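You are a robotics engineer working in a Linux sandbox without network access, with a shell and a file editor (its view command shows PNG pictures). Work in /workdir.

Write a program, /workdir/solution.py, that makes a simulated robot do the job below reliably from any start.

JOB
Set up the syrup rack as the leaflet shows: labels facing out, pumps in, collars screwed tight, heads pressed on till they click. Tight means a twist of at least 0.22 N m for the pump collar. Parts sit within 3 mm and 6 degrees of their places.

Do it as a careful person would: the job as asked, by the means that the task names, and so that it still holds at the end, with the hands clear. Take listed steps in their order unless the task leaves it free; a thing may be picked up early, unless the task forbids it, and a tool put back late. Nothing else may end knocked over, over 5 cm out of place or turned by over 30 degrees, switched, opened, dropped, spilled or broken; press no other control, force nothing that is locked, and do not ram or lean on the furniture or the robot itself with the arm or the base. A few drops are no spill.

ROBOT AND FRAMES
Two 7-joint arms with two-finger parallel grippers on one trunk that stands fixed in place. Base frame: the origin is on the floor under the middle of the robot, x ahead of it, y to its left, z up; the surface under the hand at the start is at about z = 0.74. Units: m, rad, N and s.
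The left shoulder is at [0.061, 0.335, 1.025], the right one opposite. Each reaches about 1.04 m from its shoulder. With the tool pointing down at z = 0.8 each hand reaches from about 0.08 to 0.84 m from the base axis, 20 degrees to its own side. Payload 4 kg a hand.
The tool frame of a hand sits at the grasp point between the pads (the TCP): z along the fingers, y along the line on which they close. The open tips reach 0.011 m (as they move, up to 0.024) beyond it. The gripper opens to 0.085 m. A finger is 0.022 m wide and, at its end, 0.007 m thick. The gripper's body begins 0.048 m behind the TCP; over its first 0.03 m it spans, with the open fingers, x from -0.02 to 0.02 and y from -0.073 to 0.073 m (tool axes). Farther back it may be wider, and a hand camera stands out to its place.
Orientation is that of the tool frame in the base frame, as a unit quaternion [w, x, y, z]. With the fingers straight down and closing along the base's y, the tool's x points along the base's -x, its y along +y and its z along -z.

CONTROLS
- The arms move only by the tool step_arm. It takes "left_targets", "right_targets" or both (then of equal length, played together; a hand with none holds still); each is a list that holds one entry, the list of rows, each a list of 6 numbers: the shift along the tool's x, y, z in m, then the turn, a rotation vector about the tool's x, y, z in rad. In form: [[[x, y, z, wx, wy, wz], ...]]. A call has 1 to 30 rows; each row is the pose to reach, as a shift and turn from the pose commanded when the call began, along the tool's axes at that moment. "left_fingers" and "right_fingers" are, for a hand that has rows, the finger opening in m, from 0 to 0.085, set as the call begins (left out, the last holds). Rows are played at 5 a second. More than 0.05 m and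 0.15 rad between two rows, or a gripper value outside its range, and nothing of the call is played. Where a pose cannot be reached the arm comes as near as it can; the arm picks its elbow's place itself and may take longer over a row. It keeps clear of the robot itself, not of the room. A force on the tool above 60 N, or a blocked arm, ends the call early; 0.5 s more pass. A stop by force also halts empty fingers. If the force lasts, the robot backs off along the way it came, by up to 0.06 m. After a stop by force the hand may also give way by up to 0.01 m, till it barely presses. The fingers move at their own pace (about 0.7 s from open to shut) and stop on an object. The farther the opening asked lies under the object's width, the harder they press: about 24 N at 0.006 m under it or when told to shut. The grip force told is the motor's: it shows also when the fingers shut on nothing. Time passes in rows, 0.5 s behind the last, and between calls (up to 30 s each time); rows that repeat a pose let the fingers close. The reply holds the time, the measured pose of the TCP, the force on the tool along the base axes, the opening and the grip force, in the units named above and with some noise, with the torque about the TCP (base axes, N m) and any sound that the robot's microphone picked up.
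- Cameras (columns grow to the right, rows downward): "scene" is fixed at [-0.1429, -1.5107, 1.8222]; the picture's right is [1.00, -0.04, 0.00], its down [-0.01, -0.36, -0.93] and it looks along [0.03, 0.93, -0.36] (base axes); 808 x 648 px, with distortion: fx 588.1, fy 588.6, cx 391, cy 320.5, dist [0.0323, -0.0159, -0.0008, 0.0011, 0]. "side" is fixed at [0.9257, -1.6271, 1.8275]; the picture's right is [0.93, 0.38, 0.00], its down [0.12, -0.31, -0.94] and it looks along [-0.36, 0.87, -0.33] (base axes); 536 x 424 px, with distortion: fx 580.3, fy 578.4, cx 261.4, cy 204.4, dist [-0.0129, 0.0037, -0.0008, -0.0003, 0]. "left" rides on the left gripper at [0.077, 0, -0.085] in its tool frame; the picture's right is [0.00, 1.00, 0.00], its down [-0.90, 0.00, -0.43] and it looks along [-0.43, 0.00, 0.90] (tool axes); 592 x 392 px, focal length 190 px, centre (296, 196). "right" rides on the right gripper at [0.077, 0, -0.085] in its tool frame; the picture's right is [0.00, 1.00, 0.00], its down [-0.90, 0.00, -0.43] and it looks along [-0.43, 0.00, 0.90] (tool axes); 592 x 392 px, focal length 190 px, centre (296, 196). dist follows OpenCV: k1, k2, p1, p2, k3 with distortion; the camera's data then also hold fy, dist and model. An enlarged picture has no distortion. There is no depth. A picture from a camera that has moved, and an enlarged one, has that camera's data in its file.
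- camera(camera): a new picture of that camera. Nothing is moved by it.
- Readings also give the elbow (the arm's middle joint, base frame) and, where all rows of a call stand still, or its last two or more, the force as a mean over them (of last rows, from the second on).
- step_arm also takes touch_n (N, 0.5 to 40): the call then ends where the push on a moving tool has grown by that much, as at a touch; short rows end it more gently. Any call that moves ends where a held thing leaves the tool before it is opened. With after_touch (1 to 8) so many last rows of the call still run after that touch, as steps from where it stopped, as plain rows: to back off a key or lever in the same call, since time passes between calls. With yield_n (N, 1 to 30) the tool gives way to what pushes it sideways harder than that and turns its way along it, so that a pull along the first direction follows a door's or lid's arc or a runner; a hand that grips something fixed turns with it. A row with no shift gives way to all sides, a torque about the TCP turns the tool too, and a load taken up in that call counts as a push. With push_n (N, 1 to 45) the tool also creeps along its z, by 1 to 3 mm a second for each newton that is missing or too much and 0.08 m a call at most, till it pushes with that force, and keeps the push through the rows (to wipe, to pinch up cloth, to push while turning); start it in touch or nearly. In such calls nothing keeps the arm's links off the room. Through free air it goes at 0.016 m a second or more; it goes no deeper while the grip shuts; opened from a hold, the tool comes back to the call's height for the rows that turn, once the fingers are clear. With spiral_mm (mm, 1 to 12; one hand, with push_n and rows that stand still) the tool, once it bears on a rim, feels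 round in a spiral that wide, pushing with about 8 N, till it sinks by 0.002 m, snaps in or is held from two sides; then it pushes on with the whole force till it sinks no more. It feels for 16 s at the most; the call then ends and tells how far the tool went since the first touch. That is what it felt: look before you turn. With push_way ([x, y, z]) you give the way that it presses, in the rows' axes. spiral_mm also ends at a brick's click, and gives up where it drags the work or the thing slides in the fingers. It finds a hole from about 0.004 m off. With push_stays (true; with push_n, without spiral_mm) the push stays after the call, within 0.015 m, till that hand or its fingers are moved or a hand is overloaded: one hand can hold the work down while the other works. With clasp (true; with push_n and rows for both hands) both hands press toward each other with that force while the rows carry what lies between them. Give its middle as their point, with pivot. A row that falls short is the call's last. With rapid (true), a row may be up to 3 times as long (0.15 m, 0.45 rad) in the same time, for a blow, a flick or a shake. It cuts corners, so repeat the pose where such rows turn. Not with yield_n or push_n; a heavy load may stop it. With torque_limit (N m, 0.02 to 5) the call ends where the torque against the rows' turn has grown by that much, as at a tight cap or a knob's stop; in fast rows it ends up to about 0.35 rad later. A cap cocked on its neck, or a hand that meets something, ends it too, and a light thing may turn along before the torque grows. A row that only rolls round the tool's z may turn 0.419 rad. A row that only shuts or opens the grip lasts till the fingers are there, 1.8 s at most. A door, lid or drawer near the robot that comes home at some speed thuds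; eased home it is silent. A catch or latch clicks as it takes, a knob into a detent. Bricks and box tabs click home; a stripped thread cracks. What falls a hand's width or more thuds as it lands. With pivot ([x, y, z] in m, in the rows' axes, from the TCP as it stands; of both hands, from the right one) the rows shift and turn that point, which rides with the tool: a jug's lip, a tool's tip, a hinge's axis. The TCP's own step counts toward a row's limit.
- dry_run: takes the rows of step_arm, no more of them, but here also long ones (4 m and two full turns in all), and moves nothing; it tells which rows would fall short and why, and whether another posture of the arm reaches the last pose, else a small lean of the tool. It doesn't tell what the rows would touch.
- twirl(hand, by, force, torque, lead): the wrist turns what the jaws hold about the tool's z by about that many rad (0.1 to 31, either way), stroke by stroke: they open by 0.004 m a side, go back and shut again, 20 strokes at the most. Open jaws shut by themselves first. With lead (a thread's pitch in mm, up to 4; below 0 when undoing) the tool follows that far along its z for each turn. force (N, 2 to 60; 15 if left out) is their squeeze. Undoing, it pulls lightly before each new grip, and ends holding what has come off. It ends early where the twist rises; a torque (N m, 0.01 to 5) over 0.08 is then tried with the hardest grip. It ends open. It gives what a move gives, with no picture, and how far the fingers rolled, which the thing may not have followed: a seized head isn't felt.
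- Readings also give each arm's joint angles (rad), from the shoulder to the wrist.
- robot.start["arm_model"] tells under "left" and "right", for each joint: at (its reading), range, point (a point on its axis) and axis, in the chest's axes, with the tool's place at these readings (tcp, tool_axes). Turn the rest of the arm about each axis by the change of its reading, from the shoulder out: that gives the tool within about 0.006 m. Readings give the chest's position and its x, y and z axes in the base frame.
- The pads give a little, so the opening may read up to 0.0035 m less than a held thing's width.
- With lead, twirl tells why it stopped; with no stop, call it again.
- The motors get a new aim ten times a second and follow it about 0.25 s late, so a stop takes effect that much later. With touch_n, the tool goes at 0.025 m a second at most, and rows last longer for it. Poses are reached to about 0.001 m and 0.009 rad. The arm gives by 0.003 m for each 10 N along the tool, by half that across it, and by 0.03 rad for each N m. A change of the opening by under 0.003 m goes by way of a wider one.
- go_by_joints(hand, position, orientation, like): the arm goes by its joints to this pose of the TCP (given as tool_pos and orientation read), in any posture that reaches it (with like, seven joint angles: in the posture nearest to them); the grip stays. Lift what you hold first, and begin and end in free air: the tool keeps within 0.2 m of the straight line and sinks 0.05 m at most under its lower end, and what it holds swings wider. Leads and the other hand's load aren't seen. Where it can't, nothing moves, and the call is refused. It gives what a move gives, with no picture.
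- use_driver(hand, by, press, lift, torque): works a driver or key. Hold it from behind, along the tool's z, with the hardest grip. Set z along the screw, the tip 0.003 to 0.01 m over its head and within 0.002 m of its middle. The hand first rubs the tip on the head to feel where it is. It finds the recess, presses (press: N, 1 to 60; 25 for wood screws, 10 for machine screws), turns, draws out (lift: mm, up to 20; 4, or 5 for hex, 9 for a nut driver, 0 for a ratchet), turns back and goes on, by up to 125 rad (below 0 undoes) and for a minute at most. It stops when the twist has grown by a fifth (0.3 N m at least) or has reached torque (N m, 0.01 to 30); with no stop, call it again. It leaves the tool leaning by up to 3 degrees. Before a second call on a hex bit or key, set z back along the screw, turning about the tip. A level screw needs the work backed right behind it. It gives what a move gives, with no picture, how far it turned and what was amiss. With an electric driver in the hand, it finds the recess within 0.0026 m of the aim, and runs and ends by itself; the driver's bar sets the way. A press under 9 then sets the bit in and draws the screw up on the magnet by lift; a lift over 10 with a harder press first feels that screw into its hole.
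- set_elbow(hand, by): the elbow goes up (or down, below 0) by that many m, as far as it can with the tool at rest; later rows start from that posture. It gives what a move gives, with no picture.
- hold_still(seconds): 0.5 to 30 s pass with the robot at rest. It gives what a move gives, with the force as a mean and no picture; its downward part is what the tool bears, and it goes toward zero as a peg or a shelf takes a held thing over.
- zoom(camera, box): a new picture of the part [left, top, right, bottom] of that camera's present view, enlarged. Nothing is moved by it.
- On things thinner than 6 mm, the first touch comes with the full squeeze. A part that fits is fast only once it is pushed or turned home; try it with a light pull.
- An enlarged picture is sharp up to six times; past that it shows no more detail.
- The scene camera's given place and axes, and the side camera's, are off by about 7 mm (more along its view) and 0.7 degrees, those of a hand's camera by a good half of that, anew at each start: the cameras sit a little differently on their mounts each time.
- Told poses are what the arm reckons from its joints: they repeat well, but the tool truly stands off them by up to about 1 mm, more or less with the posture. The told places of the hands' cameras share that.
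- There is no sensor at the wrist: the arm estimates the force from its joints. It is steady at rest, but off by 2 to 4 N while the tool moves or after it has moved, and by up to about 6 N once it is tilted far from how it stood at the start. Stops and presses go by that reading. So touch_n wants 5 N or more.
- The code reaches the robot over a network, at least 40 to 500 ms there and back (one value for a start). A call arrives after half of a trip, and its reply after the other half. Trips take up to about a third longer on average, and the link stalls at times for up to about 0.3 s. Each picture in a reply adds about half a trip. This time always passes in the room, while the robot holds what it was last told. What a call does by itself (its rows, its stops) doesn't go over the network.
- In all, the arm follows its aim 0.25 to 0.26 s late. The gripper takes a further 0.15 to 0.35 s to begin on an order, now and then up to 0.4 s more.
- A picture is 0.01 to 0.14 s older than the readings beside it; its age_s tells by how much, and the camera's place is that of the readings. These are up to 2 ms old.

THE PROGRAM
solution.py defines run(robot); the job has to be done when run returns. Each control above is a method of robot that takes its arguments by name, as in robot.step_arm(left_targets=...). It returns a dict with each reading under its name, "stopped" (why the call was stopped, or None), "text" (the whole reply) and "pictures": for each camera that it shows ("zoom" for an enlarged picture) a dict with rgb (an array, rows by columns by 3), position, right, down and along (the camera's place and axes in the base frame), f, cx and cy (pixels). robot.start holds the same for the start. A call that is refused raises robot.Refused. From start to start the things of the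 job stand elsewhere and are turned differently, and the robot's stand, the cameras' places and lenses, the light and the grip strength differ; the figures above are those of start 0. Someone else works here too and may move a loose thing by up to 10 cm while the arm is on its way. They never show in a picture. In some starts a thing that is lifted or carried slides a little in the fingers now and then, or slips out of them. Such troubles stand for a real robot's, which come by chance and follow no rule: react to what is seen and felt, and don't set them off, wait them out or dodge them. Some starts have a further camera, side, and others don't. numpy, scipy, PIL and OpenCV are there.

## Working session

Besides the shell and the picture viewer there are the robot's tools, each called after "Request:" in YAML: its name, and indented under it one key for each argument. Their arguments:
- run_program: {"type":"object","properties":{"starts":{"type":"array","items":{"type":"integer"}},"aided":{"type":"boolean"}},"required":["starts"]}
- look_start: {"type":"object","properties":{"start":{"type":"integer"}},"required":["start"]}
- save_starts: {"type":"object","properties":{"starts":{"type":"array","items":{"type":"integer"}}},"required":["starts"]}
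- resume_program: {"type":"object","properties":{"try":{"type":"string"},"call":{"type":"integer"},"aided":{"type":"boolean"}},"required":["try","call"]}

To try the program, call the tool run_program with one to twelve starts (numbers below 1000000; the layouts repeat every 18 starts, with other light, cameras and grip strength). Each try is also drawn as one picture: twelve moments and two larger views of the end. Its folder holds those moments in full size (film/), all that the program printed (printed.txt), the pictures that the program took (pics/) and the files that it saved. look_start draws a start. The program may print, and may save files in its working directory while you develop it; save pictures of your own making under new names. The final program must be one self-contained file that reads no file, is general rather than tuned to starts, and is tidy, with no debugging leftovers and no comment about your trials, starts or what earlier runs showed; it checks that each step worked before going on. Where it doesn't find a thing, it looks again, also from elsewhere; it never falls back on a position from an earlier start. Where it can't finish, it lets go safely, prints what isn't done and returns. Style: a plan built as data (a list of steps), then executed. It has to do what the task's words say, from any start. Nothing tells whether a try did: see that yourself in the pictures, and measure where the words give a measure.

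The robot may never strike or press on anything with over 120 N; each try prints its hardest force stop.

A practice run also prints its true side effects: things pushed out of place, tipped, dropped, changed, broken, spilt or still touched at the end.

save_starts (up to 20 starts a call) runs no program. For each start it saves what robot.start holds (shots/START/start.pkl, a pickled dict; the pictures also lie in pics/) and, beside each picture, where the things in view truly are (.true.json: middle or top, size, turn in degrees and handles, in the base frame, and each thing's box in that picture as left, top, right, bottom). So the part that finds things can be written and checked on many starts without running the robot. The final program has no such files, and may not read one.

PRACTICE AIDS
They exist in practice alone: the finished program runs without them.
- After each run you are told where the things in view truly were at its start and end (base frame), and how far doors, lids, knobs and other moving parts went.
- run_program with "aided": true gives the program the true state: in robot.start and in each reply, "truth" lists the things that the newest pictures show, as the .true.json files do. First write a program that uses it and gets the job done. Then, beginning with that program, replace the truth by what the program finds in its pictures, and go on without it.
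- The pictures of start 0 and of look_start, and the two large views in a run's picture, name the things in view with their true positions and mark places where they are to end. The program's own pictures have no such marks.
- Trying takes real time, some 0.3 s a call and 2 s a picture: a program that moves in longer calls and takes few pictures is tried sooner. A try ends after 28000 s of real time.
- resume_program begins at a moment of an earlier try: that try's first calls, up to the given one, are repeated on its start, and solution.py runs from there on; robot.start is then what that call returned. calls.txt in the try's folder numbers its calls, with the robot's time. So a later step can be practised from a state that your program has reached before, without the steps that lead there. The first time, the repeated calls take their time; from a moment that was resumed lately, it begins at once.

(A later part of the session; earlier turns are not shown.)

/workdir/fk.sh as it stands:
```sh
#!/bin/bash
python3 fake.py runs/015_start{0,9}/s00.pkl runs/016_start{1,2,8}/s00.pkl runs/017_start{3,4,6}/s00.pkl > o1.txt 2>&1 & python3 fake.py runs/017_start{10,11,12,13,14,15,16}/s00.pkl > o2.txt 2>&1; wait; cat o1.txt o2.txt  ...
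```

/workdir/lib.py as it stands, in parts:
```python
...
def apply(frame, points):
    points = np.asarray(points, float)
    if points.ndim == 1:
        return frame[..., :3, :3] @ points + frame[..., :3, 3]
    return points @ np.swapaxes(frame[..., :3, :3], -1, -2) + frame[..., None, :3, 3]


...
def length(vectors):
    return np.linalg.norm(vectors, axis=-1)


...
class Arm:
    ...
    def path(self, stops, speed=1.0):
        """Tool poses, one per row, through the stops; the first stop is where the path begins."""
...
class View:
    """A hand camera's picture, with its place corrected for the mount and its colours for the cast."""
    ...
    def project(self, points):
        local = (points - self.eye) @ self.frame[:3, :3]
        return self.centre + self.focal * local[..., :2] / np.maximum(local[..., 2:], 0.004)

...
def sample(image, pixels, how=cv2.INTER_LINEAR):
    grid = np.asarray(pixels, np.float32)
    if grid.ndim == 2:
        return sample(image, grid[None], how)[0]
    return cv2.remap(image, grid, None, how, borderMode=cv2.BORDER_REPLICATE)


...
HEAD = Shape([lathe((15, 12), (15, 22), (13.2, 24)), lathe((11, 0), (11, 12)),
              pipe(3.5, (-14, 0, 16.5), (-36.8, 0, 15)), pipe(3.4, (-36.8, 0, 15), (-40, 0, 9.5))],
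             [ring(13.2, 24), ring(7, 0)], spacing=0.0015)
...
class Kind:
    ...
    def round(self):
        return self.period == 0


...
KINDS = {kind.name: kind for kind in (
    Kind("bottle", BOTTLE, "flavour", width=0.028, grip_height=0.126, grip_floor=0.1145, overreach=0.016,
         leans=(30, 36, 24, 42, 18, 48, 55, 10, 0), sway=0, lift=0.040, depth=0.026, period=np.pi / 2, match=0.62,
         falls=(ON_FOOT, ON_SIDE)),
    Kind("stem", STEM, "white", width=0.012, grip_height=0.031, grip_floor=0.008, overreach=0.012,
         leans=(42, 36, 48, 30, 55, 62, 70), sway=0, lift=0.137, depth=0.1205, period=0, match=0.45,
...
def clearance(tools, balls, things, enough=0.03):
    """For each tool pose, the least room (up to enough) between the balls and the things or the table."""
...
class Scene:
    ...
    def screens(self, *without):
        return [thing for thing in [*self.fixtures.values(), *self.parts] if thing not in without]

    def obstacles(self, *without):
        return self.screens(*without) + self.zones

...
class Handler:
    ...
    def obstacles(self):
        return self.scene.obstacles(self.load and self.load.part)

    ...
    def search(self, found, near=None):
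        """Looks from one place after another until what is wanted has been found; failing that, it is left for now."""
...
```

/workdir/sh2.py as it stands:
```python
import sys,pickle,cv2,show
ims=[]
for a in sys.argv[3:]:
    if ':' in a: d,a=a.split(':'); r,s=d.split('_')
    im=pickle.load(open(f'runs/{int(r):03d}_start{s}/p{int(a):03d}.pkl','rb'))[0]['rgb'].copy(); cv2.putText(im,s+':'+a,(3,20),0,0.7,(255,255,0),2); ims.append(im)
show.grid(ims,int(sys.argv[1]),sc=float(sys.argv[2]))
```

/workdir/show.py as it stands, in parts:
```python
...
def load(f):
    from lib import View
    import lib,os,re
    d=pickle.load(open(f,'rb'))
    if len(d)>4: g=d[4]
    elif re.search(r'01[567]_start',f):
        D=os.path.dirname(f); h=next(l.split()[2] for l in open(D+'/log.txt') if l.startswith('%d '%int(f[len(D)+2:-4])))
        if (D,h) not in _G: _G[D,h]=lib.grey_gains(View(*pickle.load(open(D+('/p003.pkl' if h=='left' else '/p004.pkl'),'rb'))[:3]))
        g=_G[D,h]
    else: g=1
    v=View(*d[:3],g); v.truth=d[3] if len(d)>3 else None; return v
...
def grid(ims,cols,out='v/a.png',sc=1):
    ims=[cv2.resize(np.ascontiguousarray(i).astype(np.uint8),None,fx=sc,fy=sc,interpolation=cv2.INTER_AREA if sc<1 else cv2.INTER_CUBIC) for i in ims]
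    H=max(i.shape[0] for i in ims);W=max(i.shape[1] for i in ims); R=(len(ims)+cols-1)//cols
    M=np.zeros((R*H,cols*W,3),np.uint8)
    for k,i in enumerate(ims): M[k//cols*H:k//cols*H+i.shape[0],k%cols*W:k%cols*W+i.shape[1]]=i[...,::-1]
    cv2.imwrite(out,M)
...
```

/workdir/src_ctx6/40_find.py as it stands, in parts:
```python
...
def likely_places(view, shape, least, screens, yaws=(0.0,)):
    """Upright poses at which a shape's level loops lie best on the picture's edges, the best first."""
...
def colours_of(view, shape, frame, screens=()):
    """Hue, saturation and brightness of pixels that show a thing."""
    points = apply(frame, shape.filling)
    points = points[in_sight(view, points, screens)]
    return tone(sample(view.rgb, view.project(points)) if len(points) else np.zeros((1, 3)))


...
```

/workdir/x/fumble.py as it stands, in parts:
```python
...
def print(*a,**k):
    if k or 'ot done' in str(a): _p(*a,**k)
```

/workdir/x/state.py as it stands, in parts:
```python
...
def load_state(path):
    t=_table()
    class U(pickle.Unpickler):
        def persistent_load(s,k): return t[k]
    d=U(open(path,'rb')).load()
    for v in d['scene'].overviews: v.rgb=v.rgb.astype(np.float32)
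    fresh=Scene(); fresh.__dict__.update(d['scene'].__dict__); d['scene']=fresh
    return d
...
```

```bash
cd /workdir; awk '/STEP 8 /{c++} c==1' runs/021_start69/log.txt | sed -n 1,135p | sed -E 's/ q\[.*\]//; s/t=([0-9]+)[^ ]* step/t\1/; s/F\[[^]]*,([^],]*)\]/Fz\1/; s/T\[[^]]*,([^],]*)\]/Tz\1/' | cut -c1-130
```

```text
    STEP 8 collar of the caramel syrup call 189
    LEG collar l cost 4.7 lean 27 take 30 put 0 
190 t279 R=14 | [0.3589,-0.5691,1.0999] Fz-1.7 Tz-0.08 g0.0226/0.2
191 t282 L=13 Lfingers=0.0485 | [0.5552,0.1623,0.8213] Fz-0.8 Tz-0.04 g0.0488/0.0
192 zoom left 3.4
    remeasure True collar 0.96 [0.6, 0.2, 0.0, 0.0, 0.0, 0.0]
193 camera left 1.0
194 t284 L=2 | [0.5555,0.1632,0.7987] Fz-0.8 Tz0.07 g0.0488/0.1
195 t286 touch_n=12 L=5 | [0.5557,0.1624,0.7674] Fz-0.6 Tz-0.03 g0.0488/0.1
196 t288 L=1 Lfingers=0.0 | [0.5554,0.1628,0.7677] Fz-0.8 Tz-0.05 g0.0374/20.6
197 zoom left 2.9
    remeasure True collar 0.95 [0.5, -0.4, 0.0, 0.0, -0.0, -0.0]
198 t290 L=5 | [0.5555,0.1622,0.8264] Fz-0.8 Tz-0.06 g0.0374/20.6
199 t292 L=6 | [0.667,0.1836,0.9629] Fz-0.4 Tz0.03 g0.0374/20.4
200 zoom left 2.9
    measure_load None collar 0.95 [0.9, 0.7, 0.2, -0.0, -0.4, 0.0]
201 zoom left 4.6
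    remeasure True stem 0.63 [0.2, -0.3, 0.0, 0.0, -0.0, -0.0] stem 0.62 [0.0, -0.0, 0.0, 0.0, -0.0, -0.0] stem 0.62 [-0.0, -0.0, 
202 t295 L=4 | [0.7048,0.1855,0.9641] Fz0.0 Tz-0.14 g0.0374/20.2
203 t296 L=2 | [0.7038,0.1846,0.9626] Fz0.3 Tz-0.11 g0.0374/20.8
204 t298 L=2 | [0.7045,0.1845,0.9622] Fz0.7 Tz-0.12 g0.0374/20.7
205 t300 touch_n=8 L=10 | [0.7054,0.1846,0.9353] Fz-0.7 Tz-0.07 g0.0374/20.8 stopped in row 6 (left hand): TOUCH
206 t302 touch_n=8 L=6 | [0.7045,0.1848,0.8994] Fz1.1 Tz0.08 g0.0374/20.7 stopped in row 6 (left hand): TOUCH
207 t304 L=1 Lfingers=0.0465 | [0.7046,0.1848,0.8994] Fz0.1 Tz-0.01 g0.0468/0.1
208 t306 rapid=True L=3 | [0.7056,0.1797,0.8997] Fz-0.3 Tz0.05 g0.0468/0.1
209 t307 L=1 Lfingers=0.0 | [0.7056,0.1798,0.9001] Fz0.5 Tz0.04 g0.0378/20.9
210 t311 L=17 | [0.7085,0.1894,0.8994] Fz0.1 Tz-0.18 g0.0378/20.6
211 t313 L=1 Lfingers=0.0465 | [0.7091,0.1884,0.8996] Fz-0.1 Tz-0.11 g0.046/0.0
212 t316 rapid=True L=6 | [0.7059,0.1795,0.8982] Fz0.3 Tz0.02 g0.046/0.0
213 t318 L=1 Lfingers=0.0 | [0.7055,0.1805,0.8988] Fz0.5 Tz-0.06 g0.0374/20.8
214 t322 L=17 | [0.7082,0.1899,0.8979] Fz0.7 Tz-0.1 g0.0374/20.3
215 t324 L=1 Lfingers=0.0465 | [0.7085,0.1895,0.898] Fz0.5 Tz-0.1 g0.0468/0.0
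216 t327 rapid=True L=6 | [0.7068,0.1803,0.8973] Fz-0.6 Tz-0.01 g0.0468/0.1
217 t329 L=1 Lfingers=0.0 | [0.7062,0.1799,0.8977] Fz-0.4 Tz-0.01 g0.0374/20.8
218 t333 L=17 | [0.7088,0.1895,0.8971] Fz0.4 Tz0.03 g0.0371/20.5
219 t334 L=1 Lfingers=0.0465 | [0.7087,0.1892,0.8971] Fz0.2 Tz0.05 g0.0468/0.1
220 t337 rapid=True L=5 | [0.7051,0.183,0.8972] Fz-0.6 Tz-0.1 g0.0468/0.0
221 t338 L=4 | [0.7042,0.1824,0.8973] Fz0.5 Tz-0.01 g0.0468/0.1
222 t340 L=5 | [0.7045,0.1845,0.8964] Fz1.4 Tz-0.05 g0.0468/0.1
223 t342 L=5 | [0.7045,0.1852,0.897] Fz0.1 Tz0.02 g0.0468/0.1
224 t343 L=5 | [0.7054,0.1867,0.8968] Fz-0.7 Tz-0.08 g0.0468/0.1
225 t345 L=6 | [0.7042,0.1834,0.8964] Fz-0.2 Tz-0.17 g0.0468/0.1
226 t347 L=1 Lfingers=0.0 | [0.7043,0.1837,0.8966] Fz0.3 Tz-0.21 g0.0367/20.8
227 t349 L=4 | [0.7045,0.1837,0.8966] Fz-0.7 Tz-0.19 g0.0367/20.9
228 t350 L=4 | [0.7043,0.1845,0.8965] Fz-0.4 Tz-0.14 g0.0367/21.2
229 t352 L=4 | [0.7044,0.1846,0.8965] Fz0.3 Tz-0.03 g0.0367/20.5
230 t353 L=4 | [0.7044,0.185,0.8964] Fz-0.9 Tz-0.06 g0.0367/20.8
231 t355 L=4 | [0.7049,0.1852,0.8966] Fz-1.2 Tz0.02 g0.0367/20.8
232 t356 L=4 | [0.7048,0.1859,0.8961] Fz-1.2 Tz0.12 g0.0367/20.4
233 t358 L=4 | [0.7052,0.1861,0.8961] Fz-0.1 Tz-0.02 g0.0367/20.7
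234 t359 L=4 | [0.7054,0.187,0.8962] Fz-0.1 Tz-0.09 g0.0367/21.0
235 t361 L=4 | [0.7056,0.1871,0.8962] Fz1.0 Tz-0.04 g0.0367/20.6
236 t362 L=1 Lfingers=0.0465 | [0.7055,0.1871,0.8974] Fz1.1 Tz0.04 g0.046/0.1
237 t365 rapid=True L=4 | [0.7061,0.1805,0.8974] Fz-1.0 Tz-0.09 g0.046/0.1
238 t367 L=1 Lfingers=0.0 | [0.7058,0.18,0.897] Fz-1.7 Tz0.01 g0.0371/20.1
239 t371 L=17 | [0.7083,0.1898,0.8959] Fz0.0 Tz-0.06 g0.0371/20.5
240 t372 L=1 Lfingers=0.0465 | [0.709,0.1889,0.8959] Fz-0.4 Tz-0.04 g0.0464/0.1
241 t376 rapid=True L=6 | [0.7067,0.1793,0.8958] Fz1.2 Tz-0.03 g0.0464/0.1
242 t378 L=1 Lfingers=0.0 | [0.7062,0.1795,0.8963] Fz1.1 Tz-0.13 g0.0374/20.4
243 t382 L=17 | [0.7079,0.189,0.8952] Fz2.8 Tz-0.16 g0.0374/20.9
244 t383 L=1 Lfingers=0.0465 | [0.7085,0.1893,0.8941] Fz0.5 Tz-0.14 g0.0468/0.1
245 t387 rapid=True L=6 | [0.707,0.1802,0.8943] Fz-0.2 Tz-0.02 g0.0468/0.1
246 t389 L=1 Lfingers=0.0 | [0.7066,0.1799,0.8948] Fz-0.1 Tz-0.01 g0.0378/20.9
247 t393 L=17 | [0.7086,0.187,0.8948] Fz0.3 Tz0.27 g0.0374/18.5
248 t394 L=1 Lfingers=0.0465 | [0.7086,0.1891,0.894] Fz-0.6 Tz0.05 g0.0464/0.0
249 t397 rapid=True L=5 | [0.7054,0.1827,0.8941] Fz-1.4 Tz-0.15 g0.0464/0.1
250 t398 L=4 | [0.7043,0.1833,0.8942] Fz0.0 Tz-0.12 g0.0464/0.1
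251 t400 L=5 | [0.7049,0.1841,0.8939] Fz-0.6 Tz-0.16 g0.0464/0.1
252 t402 L=5 | [0.7044,0.1855,0.8936] Fz-0.1 Tz-0.06 g0.0464/0.1
253 t403 L=5 | [0.7056,0.1872,0.8938] Fz-0.2 Tz-0.03 g0.0464/0.1
254 t405 L=6 | [0.7038,0.1828,0.8937] Fz-0.7 Tz-0.1 g0.0464/0.1
255 t407 L=1 Lfingers=0.0 | [0.7046,0.1843,0.8941] Fz0.0 Tz0.03 g0.0378/20.1
256 t409 L=4 | [0.7044,0.1848,0.894] Fz2.3 Tz0.17 g0.0378/20.2
257 t410 L=4 | [0.7033,0.1854,0.8941] Fz2.0 Tz0.16 g0.0374/20.9
258 t412 L=4 | [0.7033,0.1858,0.8942] Fz2.3 Tz0.12 g0.0374/20.6
259 t413 L=4 | [0.7042,0.185,0.894] Fz2.9 Tz0.16 g0.0374/20.9
260 t415 L=4 | [0.7049,0.1851,0.894] Fz0.5 Tz0.27 g0.0374/20.4
261 t416 L=4 | [0.7054,0.1855,0.8938] Fz2.2 Tz0.18 g0.0374/20.6
262 t418 L=4 | [0.7056,0.1867,0.8934] Fz-0.1 Tz0.13 g0.0378/20.9
263 t419 L=4 | [0.7058,0.1868,0.8934] Fz0.1 Tz0.12 g0.0378/20.7
264 t421 L=4 | [0.7059,0.1871,0.8934] Fz0.8 Tz0.04 g0.0374/20.6
265 t422 L=1 Lfingers=0.0465 | [0.7054,0.1865,0.8934] Fz-0.1 Tz-0.07 g0.0468/0.1
266 t425 rapid=True L=4 | [0.7064,0.1792,0.8929] Fz-0.7 Tz-0.17 g0.0468/0.1
267 t427 L=1 Lfingers=0.0 | [0.7064,0.1795,0.8939] Fz-0.1 Tz-0.12 g0.0367/20.8
268 t431 L=17 | [0.7078,0.188,0.8944] Fz0.9 Tz0.22 g0.0374/20.4
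269 t432 L=1 Lfingers=0.0465 | [0.7094,0.1898,0.894] Fz0.5 Tz-0.24 g0.0464/0.1
270 t435 rapid=True L=5 | [0.7046,0.1824,0.8946] Fz-1.3 Tz-0.06 g0.0464/0.1
271 t436 L=4 | [0.7048,0.1834,0.8939] Fz-0.4 Tz-0.03 g0.0464/0.1
272 t438 L=5 | [0.7045,0.1851,0.8941] Fz1.1 Tz0.01 g0.0464/0.1
273 t440 L=5 | [0.7051,0.1856,0.8935] Fz1.3 Tz-0.03 g0.0464/0.1
274 t441 L=5 | [0.7051,0.1869,0.8937] Fz-0.4 Tz0.01 g0.0464/0.1
275 t443 L=6 | [0.7043,0.1834,0.8939] Fz0.5 Tz0.02 g0.0464/0.0
276 t445 L=1 Lfingers=0.0 | [0.7041,0.1838,0.8941] Fz0.9 Tz0.1 g0.0378/21.1
277 t447 L=4 | [0.7049,0.1844,0.8941] Fz0.4 Tz0.17 g0.0378/20.7
278 t448 L=4 | [0.704,0.1845,0.8942] Fz0.4 Tz0.19 g0.0374/21.2
279 t450 L=4 | [0.7041,0.1853,0.8943] Fz2.3 Tz0.15 g0.0374/21.2
280 t451 L=4 | [0.7039,0.1855,0.8944] Fz2.1 Tz0.18 g0.0374/20.3
281 t453 L=4 | [0.7044,0.1854,0.8942] Fz1.3 Tz0.32 g0.0374/20.9
282 t454 L=4 | [0.7047,0.1864,0.8936] Fz1.4 Tz0.08 g0.0374/20.6
283 t456 L=4 | [0.7058,0.1861,0.8938] Fz2.5 Tz0.1 g0.0378/20.8
284 t457 L=4 | [0.705,0.1867,0.8937] Fz1.3 Tz0.12 g0.0378/21.0
285 t459 L=4 | [0.7052,0.1866,0.8936] Fz0.4 Tz0.02 g0.0374/20.9
286 t460 L=1 Lfingers=0.0465 | [0.7055,0.1862,0.8928] Fz0.4 Tz-0.13 g0.0468/0.1
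287 t463 rapid=True L=4 | [0.7062,0.1799,0.8936] Fz-0.7 Tz-0.09 g0.0468/0.0
288 t465 L=1 Lfingers=0.0 | [0.7065,0.1798,0.8941] Fz1.3 Tz-0.02 g0.0371/20.9
289 t469 L=17 | [0.7081,0.1878,0.8938] Fz-0.6 Tz0.35 g0.0371/20.8
290 t470 L=1 Lfingers=0.0465 | [0.7089,0.1891,0.8938] Fz0.7 Tz-0.05 g0.0464/0.0
291 t473 rapid=True L=5 | [0.7046,0.1833,0.893] Fz-0.1 Tz-0.02 g0.0464/0.0
292 t475 L=4 | [0.7046,0.1837,0.8936] Fz0.1 Tz-0.11 g0.0464/0.0
293 t477 L=5 | [0.7042,0.1842,0.8936] Fz0.2 Tz-0.09 g0.0464/0.0
294 t478 L=5 | [0.7047,0.1862,0.8933] Fz0.1 Tz-0.22 g0.0464/0.0
295 t480 L=5 | [0.7052,0.1867,0.8937] Fz-0.4 Tz-0.1 g0.0464/0.1
296 t482 L=6 | [0.7044,0.1834,0.894] Fz1.1 Tz-0.1 g0.0464/0.0
297 t484 L=1 Lfingers=0.0 | [0.7043,0.1844,0.8942] Fz2.1 Tz0.03 g0.0374/20.2
298 t485 L=4 | [0.7039,0.1846,0.8941] Fz2.8 Tz0.26 g0.0378/20.6
299 t487 L=4 | [0.7042,0.1849,0.8938] Fz2.2 Tz0.23 g0.0378/21.5
300 t488 L=4 | [0.7039,0.1854,0.8937] Fz2.8 Tz0.26 g0.0374/20.7
301 t490 L=4 | [0.7042,0.1854,0.894] Fz2.6 Tz0.26 g0.0374/19.8
302 t491 L=4 | [0.7049,0.1851,0.8942] Fz2.0 Tz0.27 g0.0374/20.0
303 t493 L=4 | [0.7053,0.1856,0.8938] Fz0.0 Tz0.3 g0.0374/20.3
304 t495 L=4 | [0.7057,0.1859,0.8934] Fz-0.9 Tz0.21 g0.0378/20.7
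305 t497 L=4 | [0.7049,0.186,0.8936] Fz0.3 Tz0.27 g0.0378/20.4
306 t498 L=4 | [0.706,0.1862,0.8936] Fz1.7 Tz0.11 g0.0374/21.0
307 t500 L=1 Lfingers=0.0465 | [0.7054,0.1855,0.8941] Fz1.5 Tz0.06 g0.0468/0.0
308 t502 rapid=True L=4 | [0.7063,0.1799,0.8944] Fz-0.7 Tz0.06 g0.0468/0.1
309 t504 L=1 Lfingers=0.0 | [0.706,0.1794,0.8947] Fz0.0 Tz0.11 g0.0371/20.6
310 t508 L=17 | [0.7079,0.1881,0.894] Fz-0.5 Tz0.4 g0.0371/20.0
311 t510 L=1 Lfingers=0.0465 | [0.709,0.1889,0.8943] Fz-0.4 Tz-0.03 g0.046/0.1
312 t513 rapid=True L=5 | [0.7046,0.1829,0.8935] Fz-1.5 Tz0.06 g0.046/0.0
313 t514 L=4 | [0.7048,0.1839,0.8933] Fz-0.6 Tz-0.13 g0.046/0.0
314 t516 L=5 | [0.7049,0.1849,0.8938] Fz-0.3 Tz-0.09 g0.046/0.1
315 t518 L=5 | [0.7046,0.1861,0.8935] Fz-1.0 Tz-0.06 g0.046/0.0
316 t520 L=5 | [0.7051,0.1873,0.8933] Fz-0.3 Tz0.07 g0.046/0.1
317 t522 L=6 | [0.7042,0.1837,0.8936] Fz-1.0 Tz-0.02 g0.046/0.1
318 t523 L=1 Lfingers=0.0 | [0.7041,0.1837,0.895] Fz2.1 Tz-0.02 g0.0374/20.5
```

```bash
cd /workdir; cat > tw.py <<'EOF'
import glob,re,sys,numpy as np
np.set_printoptions(precision=2,suppress=True,linewidth=200)
for d in sorted(glob.glob(sys.argv[1])):
    L=open(d+'/log.txt').read().split('\n'); step=None; out={}
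    P=[]
    for l in L:
        if 'STEP' in l: step=int(l.split()[1])
        m=re.search(r' step (.*?) \| \[(.*?)\] F\[(.*?)\] T\[(.*?)\] g([\d.]+)/([\d.]+)',l)
        if m and step in(8,9,10,11): P.append((step,m[1],eval(m[4])[2],float(m[5]),float(m[6]),l))
    for i,p in enumerate(P):
        if 'fingers=0.0' == p[1][-11:] and i+9<len(P) and all(re.fullmatch('[LR]=4',q[1]) for q in P[i+1:i+10]):
            idle=np.array([q[2] for q in P[i-5:i-1]]); tw=np.array([q[2] for q in P[i+1:i+10]]); g=np.array([q[3] for q in P[i+1:i+10]])
            x=tw-np.interp(range(10),range(0,10,3),idle)[1:]
            out.setdefault(p[0],[]).append('%.2f/%.2f/%d'%(tw.mean()-idle.mean(),np.convolve(x,[.5,.5],'valid').max(),round(np.ptp(g)/.00036))); F=p[4]
    print(d[-2:],F,' | '.join(' '.join(v) for v in out.values()))
EOF
python3 tw.py 'runs/021_*'; python3 tw.py 'runs/017_*'
```

```text
60 31.7 0.48/0.57/3 | 0.56/0.86/3 | 0.35/0.42/2 | 0.38/0.58/3
61 29.3 0.18/0.29/0 0.26/0.45/4 | 0.46/0.73/4 | 0.37/0.44/4 | -0.02/0.10/0 0.50/0.67/3
62 37.2 0.31/0.52/2 | 0.41/0.51/3 | 0.33/0.50/3 | 0.50/0.67/3
63 40.7 0.39/0.58/3 | 0.40/0.58/3 | 0.38/0.53/2 | 0.50/0.62/3
64 19.4 0.22/0.34/1 0.25/0.34/1 0.23/0.31/1 0.24/0.43/1 0.32/0.42/1 0.19/0.31/2 | 0.23/0.40/3 | 0.31/0.45/3 | 0.14/0.18/3 0.15/0.22/3
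65 42.0 0.41/0.59/3 | 0.53/0.75/3 | 0.03/0.10/0 0.48/0.62/3 | 0.36/0.65/3
66 36.0 0.32/0.55/3 | 0.41/0.64/3 | 0.37/0.57/3 | 0.14/0.27/0 0.31/0.48/3
67 43.0 0.13/0.26/0 0.50/0.91/2 | 0.48/0.63/3 | 0.40/0.56/3 | 0.64/0.73/3
68 29.2 0.25/0.39/3 | 0.36/0.52/3 | 0.41/0.72/3 | 0.31/0.46/3
69 20.8 -0.02/0.06/0 0.24/0.33/1 0.16/0.26/1 0.37/0.48/1 0.30/0.39/1 0.24/0.27/1 0.29/0.43/1 0.20/0.31/1 0.28/0.33/1 0.22/0.31/1 0.26/0.36/1 0.30/0.38/1 0.44/0.58/1 0.28/0.35/1 | 0.10/0.21/0 0.25/0.37/3 | 0.31/0.49/2 | 0.22/0.29/1 0.29/0.33/1 0.37/0.45/1 0.26/0.38/1 0.30/0.49/1 0.35/0.42/2
70 41.8 0.61/0.77/3 | 0.58/0.87/3 | 0.01/0.06/0 0.40/0.65/3 | 0.54/0.75/3
71 36.3 0.46/0.57/3 | 0.41/0.59/3 | 0.47/0.66/3 | 0.02/0.28/0 0.37/0.47/1 0.45/0.72/1 0.45/0.60/1 0.52/0.71/1 0.62/0.85/1 0.57/0.74/1 0.51/0.67/2
10 22.2 0.31/0.41/3 | 0.25/0.36/3 | 0.16/0.37/3 | 0.15/0.29/3
11 24.7 0.33/0.45/3 | 0.29/0.41/3 | 0.33/0.57/3 | 0.15/0.23/1 0.36/0.52/1 0.33/0.51/1 0.16/0.29/2
12 37.4 0.40/0.52/3 | 0.71/0.91/2 | 0.57/0.74/3 | 0.09/0.18/0 0.05/0.25/0 0.44/0.64/1 0.51/0.65/1 0.47/0.55/1 0.52/0.81/1 0.48/0.59/1 0.58/0.81/1 0.39/0.49/12
13 25.6 0.26/0.41/2 | 0.29/0.44/3
14 29.5 0.33/0.48/2 | 0.28/0.43/2 | 0.28/0.37/4
15 28.5 0.11/0.24/1 0.33/0.45/4 | 0.29/0.49/4 | 0.36/0.51/3 | 0.08/0.18/0 0.37/0.57/1
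16 27.4 0.29/0.43/4 | 0.10/0.23/0 0.33/0.46/4
t3 40.0 0.61/0.89/3 | 0.60/0.99/3 | 0.47/0.85/3 | 0.55/0.85/3
t4 32.2 0.34/0.65/4
t5 19.5 0.32/0.49/1
t6 19.5 
t7 33.3 0.43/0.52/3 | 0.49/0.59/4 | 0.11/0.31/0 0.29/0.43/3
```

View /workdir/runs/021_start61/film.png

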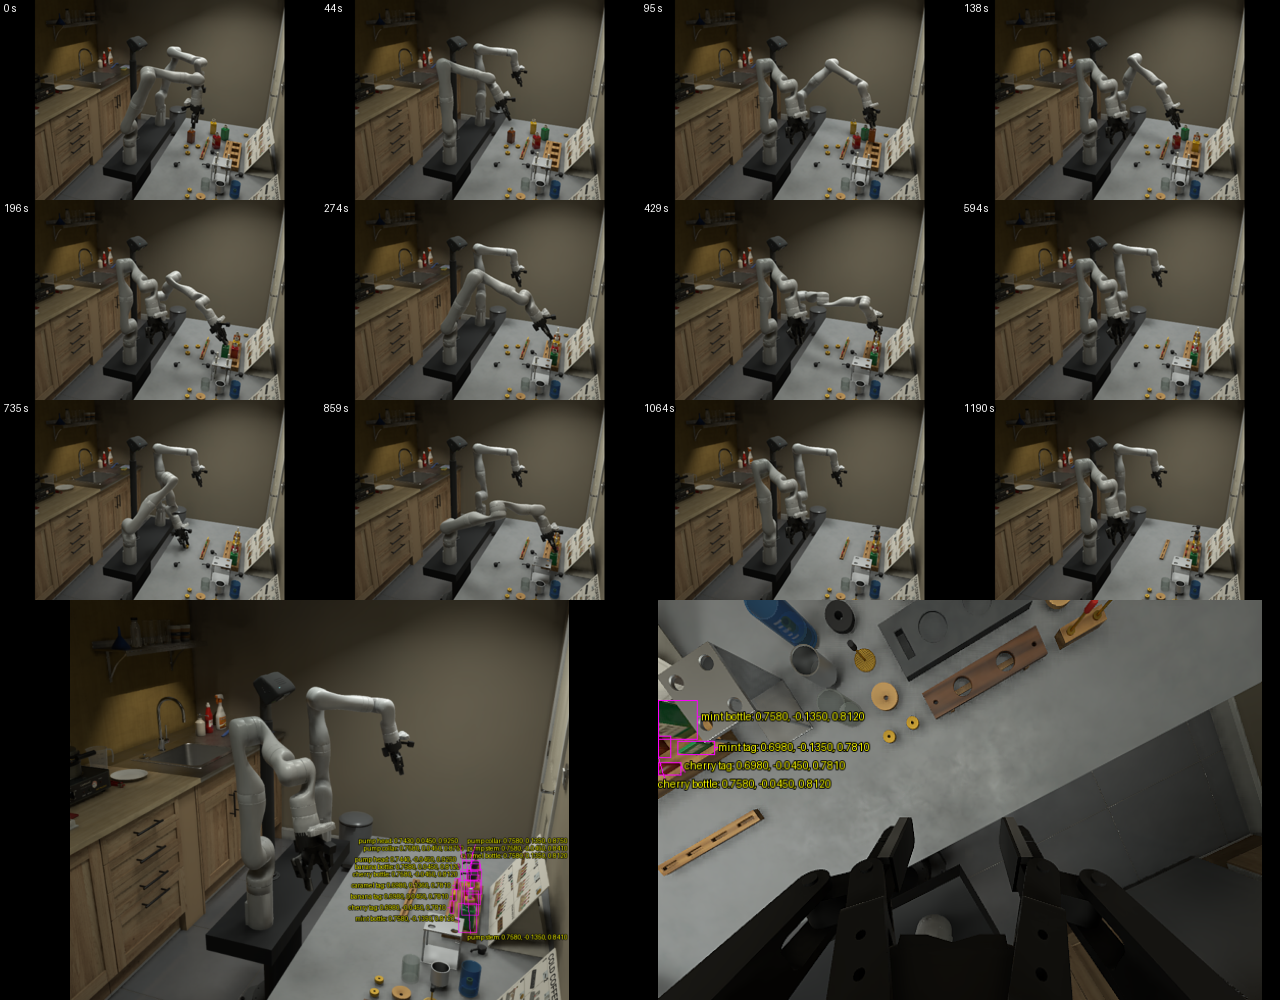

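```bash
cd /workdir; grep SCENE runs/021_start61/log.txt | tr ')' '\n' | grep -E "head|stand|collar"; echo; grep SCENE runs/017_start7/log.txt | tr ')' '\n' | grep -E "head"; sed -n '1,/SCENE/p' runs/021_start61/log.txt | grep -E "step|camera|go_b" | cut -c1-90 | tail -32; python3 sh2.py 2 1 21_61:608 622 610 606; sed -n '/^def likely_places/,$p' src/40_find.py
```

```text
 stand(0.6974 -0.2955 0.7400 y-0 t0.0
[ 1.  0. -1. -1.] collar(0.4262 -0.0829 0.7400 y0 t0.0
 collar(0.8279 0.3752 0.7400 y0 t0.0
 head(0.3854 -0.2676 0.7400 y-117 t0.0
 head(0.5991 -0.1966 0.7400 y-1 t0.0
[ 0. -1. -2. -2.] collar(0.3897 0.0069 0.7400 y0 t0.0
 collar(0.4753 0.0429 0.7400 y-0 t0.0
 head(0.5961 -0.0047 0.7400 y145 t0.0

 head(0.3845 -0.2679 0.7400 y-117 t0.0
[ 0. -1. -2. -2.] head(0.5984 -0.1964 0.7400 y3 t0.0
 head(0.5985 -0.0060 0.7400 y145 t0.0
2 t=19.0/22/0 go_b hand=right position=[0.58, -0.2, 1.08] orientation=[0.0, 0.9701, 0.0, 0
3 camera left 1.0
4 camera right 1.0
5 camera right 1.0
17 camera left 1.0
25 t=31.6/68/5 step R=11 | [0.3591,-0.5701,1.0989] F[-0.7,0.8,-0.6] T[-0.1,-0.03,0.08] g0.
26 t=33.6/72/5 step L=6 Lfingers=0.085 | [0.7218,0.3611,1.0791] F[-1.1,1.8,0.4] T[-0.19,-0
27 camera left 1.0
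31 t=37.0/82/5 step L=8 Lfingers=0.085 | [0.4317,0.2609,1.0804] F[-0.3,-0.2,0.4] T[0.07,-0
32 camera left 1.0
34 t=40.0/90/6 step L=8 | [0.3608,0.5704,1.1007] F[-2.4,1.6,1.0] T[-0.28,-0.23,-0.23] g0.0
35 t=43.6/95/6 step R=11 Rfingers=0.085 | [0.4319,-0.1396,1.0797] F[-0.2,1.3,-1.5] T[-0.32
36 camera right 1.0
39 t=48.2/105/6 step R=10 Rfingers=0.085 | [0.7915,-0.2893,1.0802] F[0.0,0.5,-1.0] T[-0.12
40 camera right 1.0
41 t=50.5/109/6 step R=7 Rfingers=0.085 | [0.5616,-0.2991,1.0794] F[-1.0,1.1,-0.9] T[-0.23
42 camera right 1.0
43 t=53.3/115/6 step R=9 | [0.3595,-0.5696,1.1001] F[0.3,1.4,0.5] T[-0.25,0.1,0.0] g0.0851
44 t=56.9/119/6 step L=14 Lfingers=0.085 | [0.6216,0.0403,1.0794] F[-0.6,1.0,0.9] T[-0.14,
45 camera left 1.0
46 t=59.9/126/7 step L=9 Lfingers=0.085 | [0.8415,0.3017,1.0795] F[-0.3,0.8,0.9] T[-0.14,0
47 camera left 1.0
48 t=62.6/130/7 step L=9 Lfingers=0.085 | [0.5617,0.4609,1.0797] F[-3.1,0.2,0.1] T[0.0,-0.
49 camera left 1.0
51 t=66.5/140/7 step L=11 Lfingers=0.085 | [0.3416,0.061,1.0794] F[-0.1,-0.3,-0.3] T[-0.08
52 camera left 1.0
53 t=70.1/146/8 step L=13 | [0.3603,0.5707,1.1007] F[-1.9,-0.6,0.1] T[0.14,-0.19,-0.13] g0
54 t=73.7/153/8 step R=14 Rfingers=0.085 | [0.862,-0.2585,1.0794] F[-1.0,1.0,-0.1] T[0.01,
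55 camera right 1.0
56 t=77.5/160/8 step R=14 | [0.3593,-0.5696,1.0992] F[-0.3,0.8,-1.3] T[-0.35,0.02,-0.02] g
57 t=80.5/165/8 step L=11 Lfingers=0.085 | [0.7221,0.3609,1.0792] F[-2.5,0.8,0.6] T[-0.08,
58 camera left 1.0
def likely_places(view, shape, least, screens, yaws=(0.0,)):
    """Upright poses at which a shape's level loops lie best on the picture's edges, the best first."""
    picture = np.log(view.rgb + 25)
    usable = np.pad(~(hand_silhouette(view) | silhouette(view, screens))[1:-1, 1:-1], 1).astype(np.float32)
    scores, total = np.zeros((len(yaws),) + TABLE_GRID.shape[:2], np.float32), 0
    half = int(shape.radius / CELL) + 2
    for height in {round(loop[0, 2], 2) for loop in shape.loops} - {0}:
        loops = [loop for loop in shape.loops if round(loop[0, 2], 2) == height]
        pixels = view.project(TABLE_GRID + np.float32(UP * loops[0][0, 2]))
        gx, gy = np.gradient(sample(picture, pixels, cv2.INTER_CUBIC), axis=(0, 1))
        weight = sample(usable, pixels) / ((gx * gx + gy * gy).sum(-1) + 0.006)
        edges = [weight * (gx * gx - gy * gy).sum(-1), weight * (2 * gx * gy).sum(-1)]
        points, ways = trace(loops, CELL / 2)
        rarity = np.mean((ways @ ways.T) ** 2, 1) ** -0.5
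        total += rarity.sum()
        for score, yaw in zip(scores, yaws):
            cells = tuple((half + points @ turn(UP * yaw).T / CELL).round().astype(int).T[:2])
            angle = 2 * (np.arctan2(ways[:, 0], -ways[:, 1]) + yaw)
            for edge, part in zip(edges, (np.cos(angle), np.sin(angle))):
                kernel = np.zeros((2 * half + 1,) * 2, np.float32)
                np.add.at(kernel, cells, part * rarity)
                score += cv2.filter2D(edge, -1, kernel, borderType=cv2.BORDER_CONSTANT)
    best = scores.max(0) / total
    tops = np.argwhere((best == cv2.dilate(best, np.ones((15, 15)))) & (best > least))
    tops = tops[np.argsort(-best[tuple(tops.T)])[:12]]
    return [upright(*TABLE_GRID[i, j, :2], TABLE_Z, yaws[scores[:, i, j].argmax()]) for i, j in tops]


def colours_of(view, shape, frame, screens=()):
    """Hue, saturation and brightness of pixels that show a thing."""
    points = apply(frame, shape.filling)
    points = points[in_sight(view, points, screens)]
    return tone(sample(view.rgb, view.project(points)) if len(points) else np.zeros((1, 3)))


def measure_standing(view, kind, position, screens=()):
    """The best fit of an upright part near that position, at any turn."""
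    spread = np.array([0.002, 0.002, 0, 0, 0, 0 if kind.round else 0.12])
    yaws = [0.0] if kind.round else np.arange(0, kind.period - 0.01, np.radians(15))
    frame, _ = max((fit(kind.shape, upright(*position, yaw), [view], spread, screens=screens, reach=0.006)
                    for yaw in yaws), key=lambda found: found[1])
    return fit(kind.shape, frame, [view], spread * 0.5, screens=screens)


def flavour_of(hue, saturation):
    """The flavour whose colour most of the pixels have, or None."""
    shares = {name: np.mean(has_hue(hue, wanted) & (saturation > 0.33)) for name, wanted in HUES.items()}
    best = max(shares, key=shares.get)
    return best if shares[best] > 0.22 else None


def recognise(view, kind, frame, screens):
    """The part at that pose, if the colours there fit its kind."""
    hue, saturation, brightness = colours_of(view, kind.shape, frame, screens)
    flavour = flavour_of(hue, saturation)
    fits = {"flavour": flavour is not None,
            "brass": flavour == "banana",
            "black": np.median(saturation) < 0.3 and np.percentile(brightness, 15) < 100,
            "white": np.percentile(saturation, 65) < 0.3 and np.percentile(brightness, 80) > 70}[kind.colour]
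    return Thing(kind.shape, frame, kind, flavour if kind.colour == "flavour" else None) if fits else None


def label_slant(frame, eye):
    """How steeply an eye looks onto a bottle's front."""
    return np.arcsin(-unit(apply(inverse(frame), eye) - LABEL.mean((0, 1)))[..., 0])


def shows_label(view, frame, screens):
    """Whether the front of a bottle at that pose bears the label; None where the view cannot tell."""
    points = apply(frame, LABEL.reshape(-1, 3))
    if label_slant(frame, view.eye) < np.radians(12) or not in_sight(view, points[::7], screens).all():
        return None
    _, saturation, brightness = tone(sample(view.rgb, view.project(points).reshape(*LABEL.shape[:2], 2)))
    logs = np.log(brightness + 10)
    lettering = np.std(cv2.GaussianBlur(logs, (0, 0), 1) - cv2.GaussianBlur(logs, (0, 0), 5))
    if np.median(saturation) > 0.45 or lettering < 0.02:
        return False
    return True if np.median(saturation) < 0.32 and np.median(brightness) > 75 and lettering > 0.038 else None


def looks_bare(view, spot, radius):
    points = spot + np.concatenate([ring(radius * share, 0, 24) for share in (0.15, 0.45, 0.75, 1.0)])
    if not in_sight(view, points).all():
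        return False
    _, saturation, brightness = tone(sample(view.rgb, view.project(points)))
    return saturation.max() < 0.25 and brightness.min() > 0.62 * brightness.max()
```

View /workdir/v/a.png

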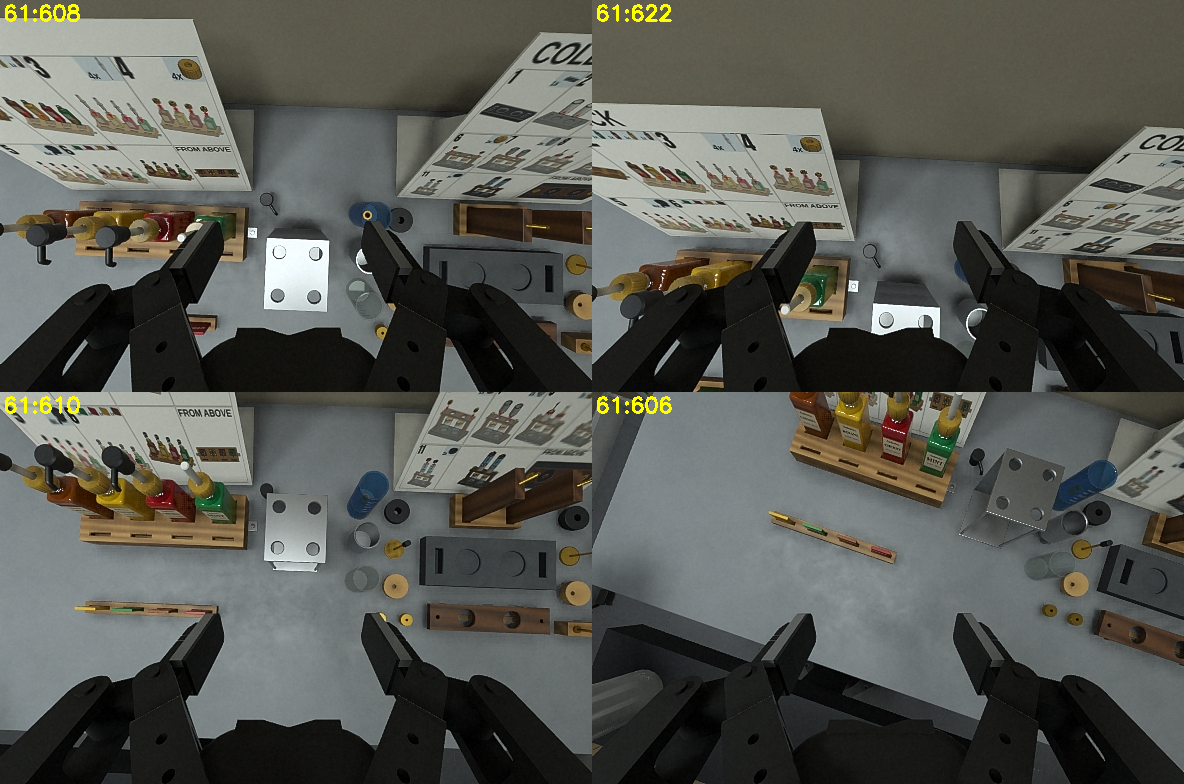

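```bash
cd /workdir; cat rx.py | head -20; cat > t1.py <<'EOF'
from rx import *
K=KINDS['head']
for d,s,ns in (('021_start61','s15',(606,608,610,622)),('021_start61','s00',(5,36,40,42,55))):
    sc=load_state(f'runs/{d}/{s}.pkl')['scene']
    for n in ns:
        v=show.load(f'runs/{d}/p{n:03d}.pkl')
        for least in (.6,.55,.5,.45,.4,.35,.3,.25):
            g=[g for g in likely_places(v,HEAD,least,sc.screens()) if length(g[:2,3]-[.81,-.24])<.04]
            if g: break
        for g in g:
            h,s_,b=colours_of(v,HEAD,g,sc.screens())
            print(n,least,g[:2,3],'free',clearance(g,np.array([[0,0,.012,.001]]),sc.obstacles()),np.median(s_),np.percentile(b,15))
        if not len(g): print(n,'none')
EOF
python3 t1.py; sed -n '1,/^def likely_places/p' src/40_find.py
```

```text
# replay of examine events: rx.py kind [runs]
import sys,re,glob,os,pickle,time,numpy as np
from lib import *
import lib,show
exec(open('x/state.py').read())
np.set_printoptions(precision=3,suppress=True,linewidth=160)
def events(d):
    out=[];step=0;cur=None
    for l in open(d+'/log.txt'):
        w=l.split()
        if l[0]==' ':
            if w[0]=='STEP': step=int(w[1]); cur=None
            elif w[0]=='EXAMINE': cur=dict(d=d,step=step,kind=w[1],fl=None if w[2]=='None' else w[2],p=np.array(re.search(r'\[(.*)\]',l)[1].split(),float),pics=[],add=None); out.append(cur)
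            elif w[0]=='ADD' and cur: cur['add']=l.strip()[4:]; cur=None
            else: cur=None
        elif cur and w[1]=='zoom': cur['pics'].append(int(w[0]))
        elif w[1]=='camera': cur=None
    return out
def truth_of(v,kind,fl):
    return [t for t in v.truth or [] if {'stem':'stem','collar':'collar','head':'head','tag':'tag','bottle':'bottle'}[kind] in t['name'] and (not fl or fl in t['name'])]
606 none
608 none
610 none
622 0.25 [ 0.818 -0.222] free 0.0014598673204594985 0.02560038 106.06347
5 none
36 none
40 none
42 none
55 none

# ---------------------------------------------------------------------------- finding things

CELL, TABLE_GREY = 0.002, 140
TABLE_GRID = np.stack(np.meshgrid(np.arange(0.16, 1.1, CELL), np.arange(-0.75, 0.8, CELL), [TABLE_Z],
                                  indexing="ij"), -1)[:, :, 0].astype(np.float32)
HUES = {"caramel": (20, 10), "banana": (52, 20), "cherry": (355, 14), "mint": (138, 30)}
LABEL = np.stack(np.meshgrid([-0.0245], np.linspace(-0.016, 0.016, 33), np.linspace(0.048, 0.077, 30)), -1)[:, 0]


def tone(rgb):
    """Hue in degrees, saturation and brightness of colours."""
    rgb = np.asarray(rgb, np.float32)
    return np.moveaxis(cv2.cvtColor(rgb.reshape(-1, 1, 3), cv2.COLOR_RGB2HSV).reshape(rgb.shape), -1, 0)


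def has_hue(hue, wanted):
    return abs(wrap(hue - wanted[0], 360)) < wanted[1]


def grey_gains(view):
    """The gains that give the table the same neutral grey in every camera."""
    points = TABLE_GRID[150:330:4, 250:550:4].reshape(-1, 3).astype(float)
    colours = sample(view.rgb, view.project(points[in_sight(view, points)])) + 1
    greys = colours.mean(1, keepdims=True)
    return TABLE_GREY / (np.median(colours / greys, 0) * np.median(greys))


def silhouette(view, things, swell=0.0):
    mask = np.zeros(view.rgb.shape[:2], np.uint8)
    for thing in things:
        for solid in thing.shape.solids:
            corners = view.project(apply(thing.frame, solid.corners)).clip(-9000, 9000)
            cv2.fillConvexPoly(mask, cv2.convexHull(corners.round().astype(np.int32)), 1)
    return cv2.dilate(mask, None, iterations=round(swell * view.scale)) > 0


def hand_silhouette(view):
    mask, balls = np.zeros(view.rgb.shape[:2], np.uint8), balls_in_view(view.gap)
    directions = unit(np.concatenate([ring(1, height, 8) for height in (-2.4, -0.4, 0.4, 2.4)]))
    for ball in balls:
        corners = view.project(apply(view.tool, ball[:3] + directions * (ball[3] + 0.0035)))
        cv2.fillConvexPoly(mask, cv2.convexHull(corners.round().astype(np.int32)), 1)
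    return mask > 0


def likely_places(view, shape, least, screens, yaws=(0.0,)):
```

```bash
cd /workdir; cat > t1.py <<'EOF'
from rx import *
ims=[]
runs={}
for d in sorted(glob.glob('runs/01[5-9]_*')+glob.glob('runs/02*')):
    if os.path.exists(d+'/s00.pkl') and os.path.exists(d+'/p003.pkl'): runs[int(d.split('start')[1])%18]=d
for k in sorted(runs):
    d=runs[k]; st=load_state(d+'/s00.pkl'); sc=st['scene']; F=sc.fixtures['leaflet'].frame
    halves=[]
    for n,ys,a in((3,np.arange(.28,.12,-.001),0),(4,np.arange(-.12,-.28,-.001),1)):
        p=pickle.load(open(f'{d}/p{n:03d}.pkl','rb')); v=View(p[0],st['arms'][a][0],p[2])
        P=np.stack(np.meshgrid([0.0],ys,np.arange(.11,-.03,-.001)),-1)[:,0].transpose(1,0,2)
        im=sample(v.rgb,v.project(apply(F,P.reshape(-1,3))).reshape(*P.shape[:2],2)).clip(0,255).astype(np.uint8).copy()
        for y in(.207,-.237,.18,-.18):
            i=np.argmin(abs(ys-y))
            if abs(ys[i]-y)<.002: im[-20:,i]=(255,0,0) if abs(y)>.2 else (0,255,0)
        halves.append(im[:,:160])
    im=np.hstack(halves); cv2.putText(im,str(k),(150,20),0,.7,(255,0,255),2); ims.append(im)
show.grid(ims,4,sc=1)
EOF
python3 t1.py
```

```text
(no output)
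```

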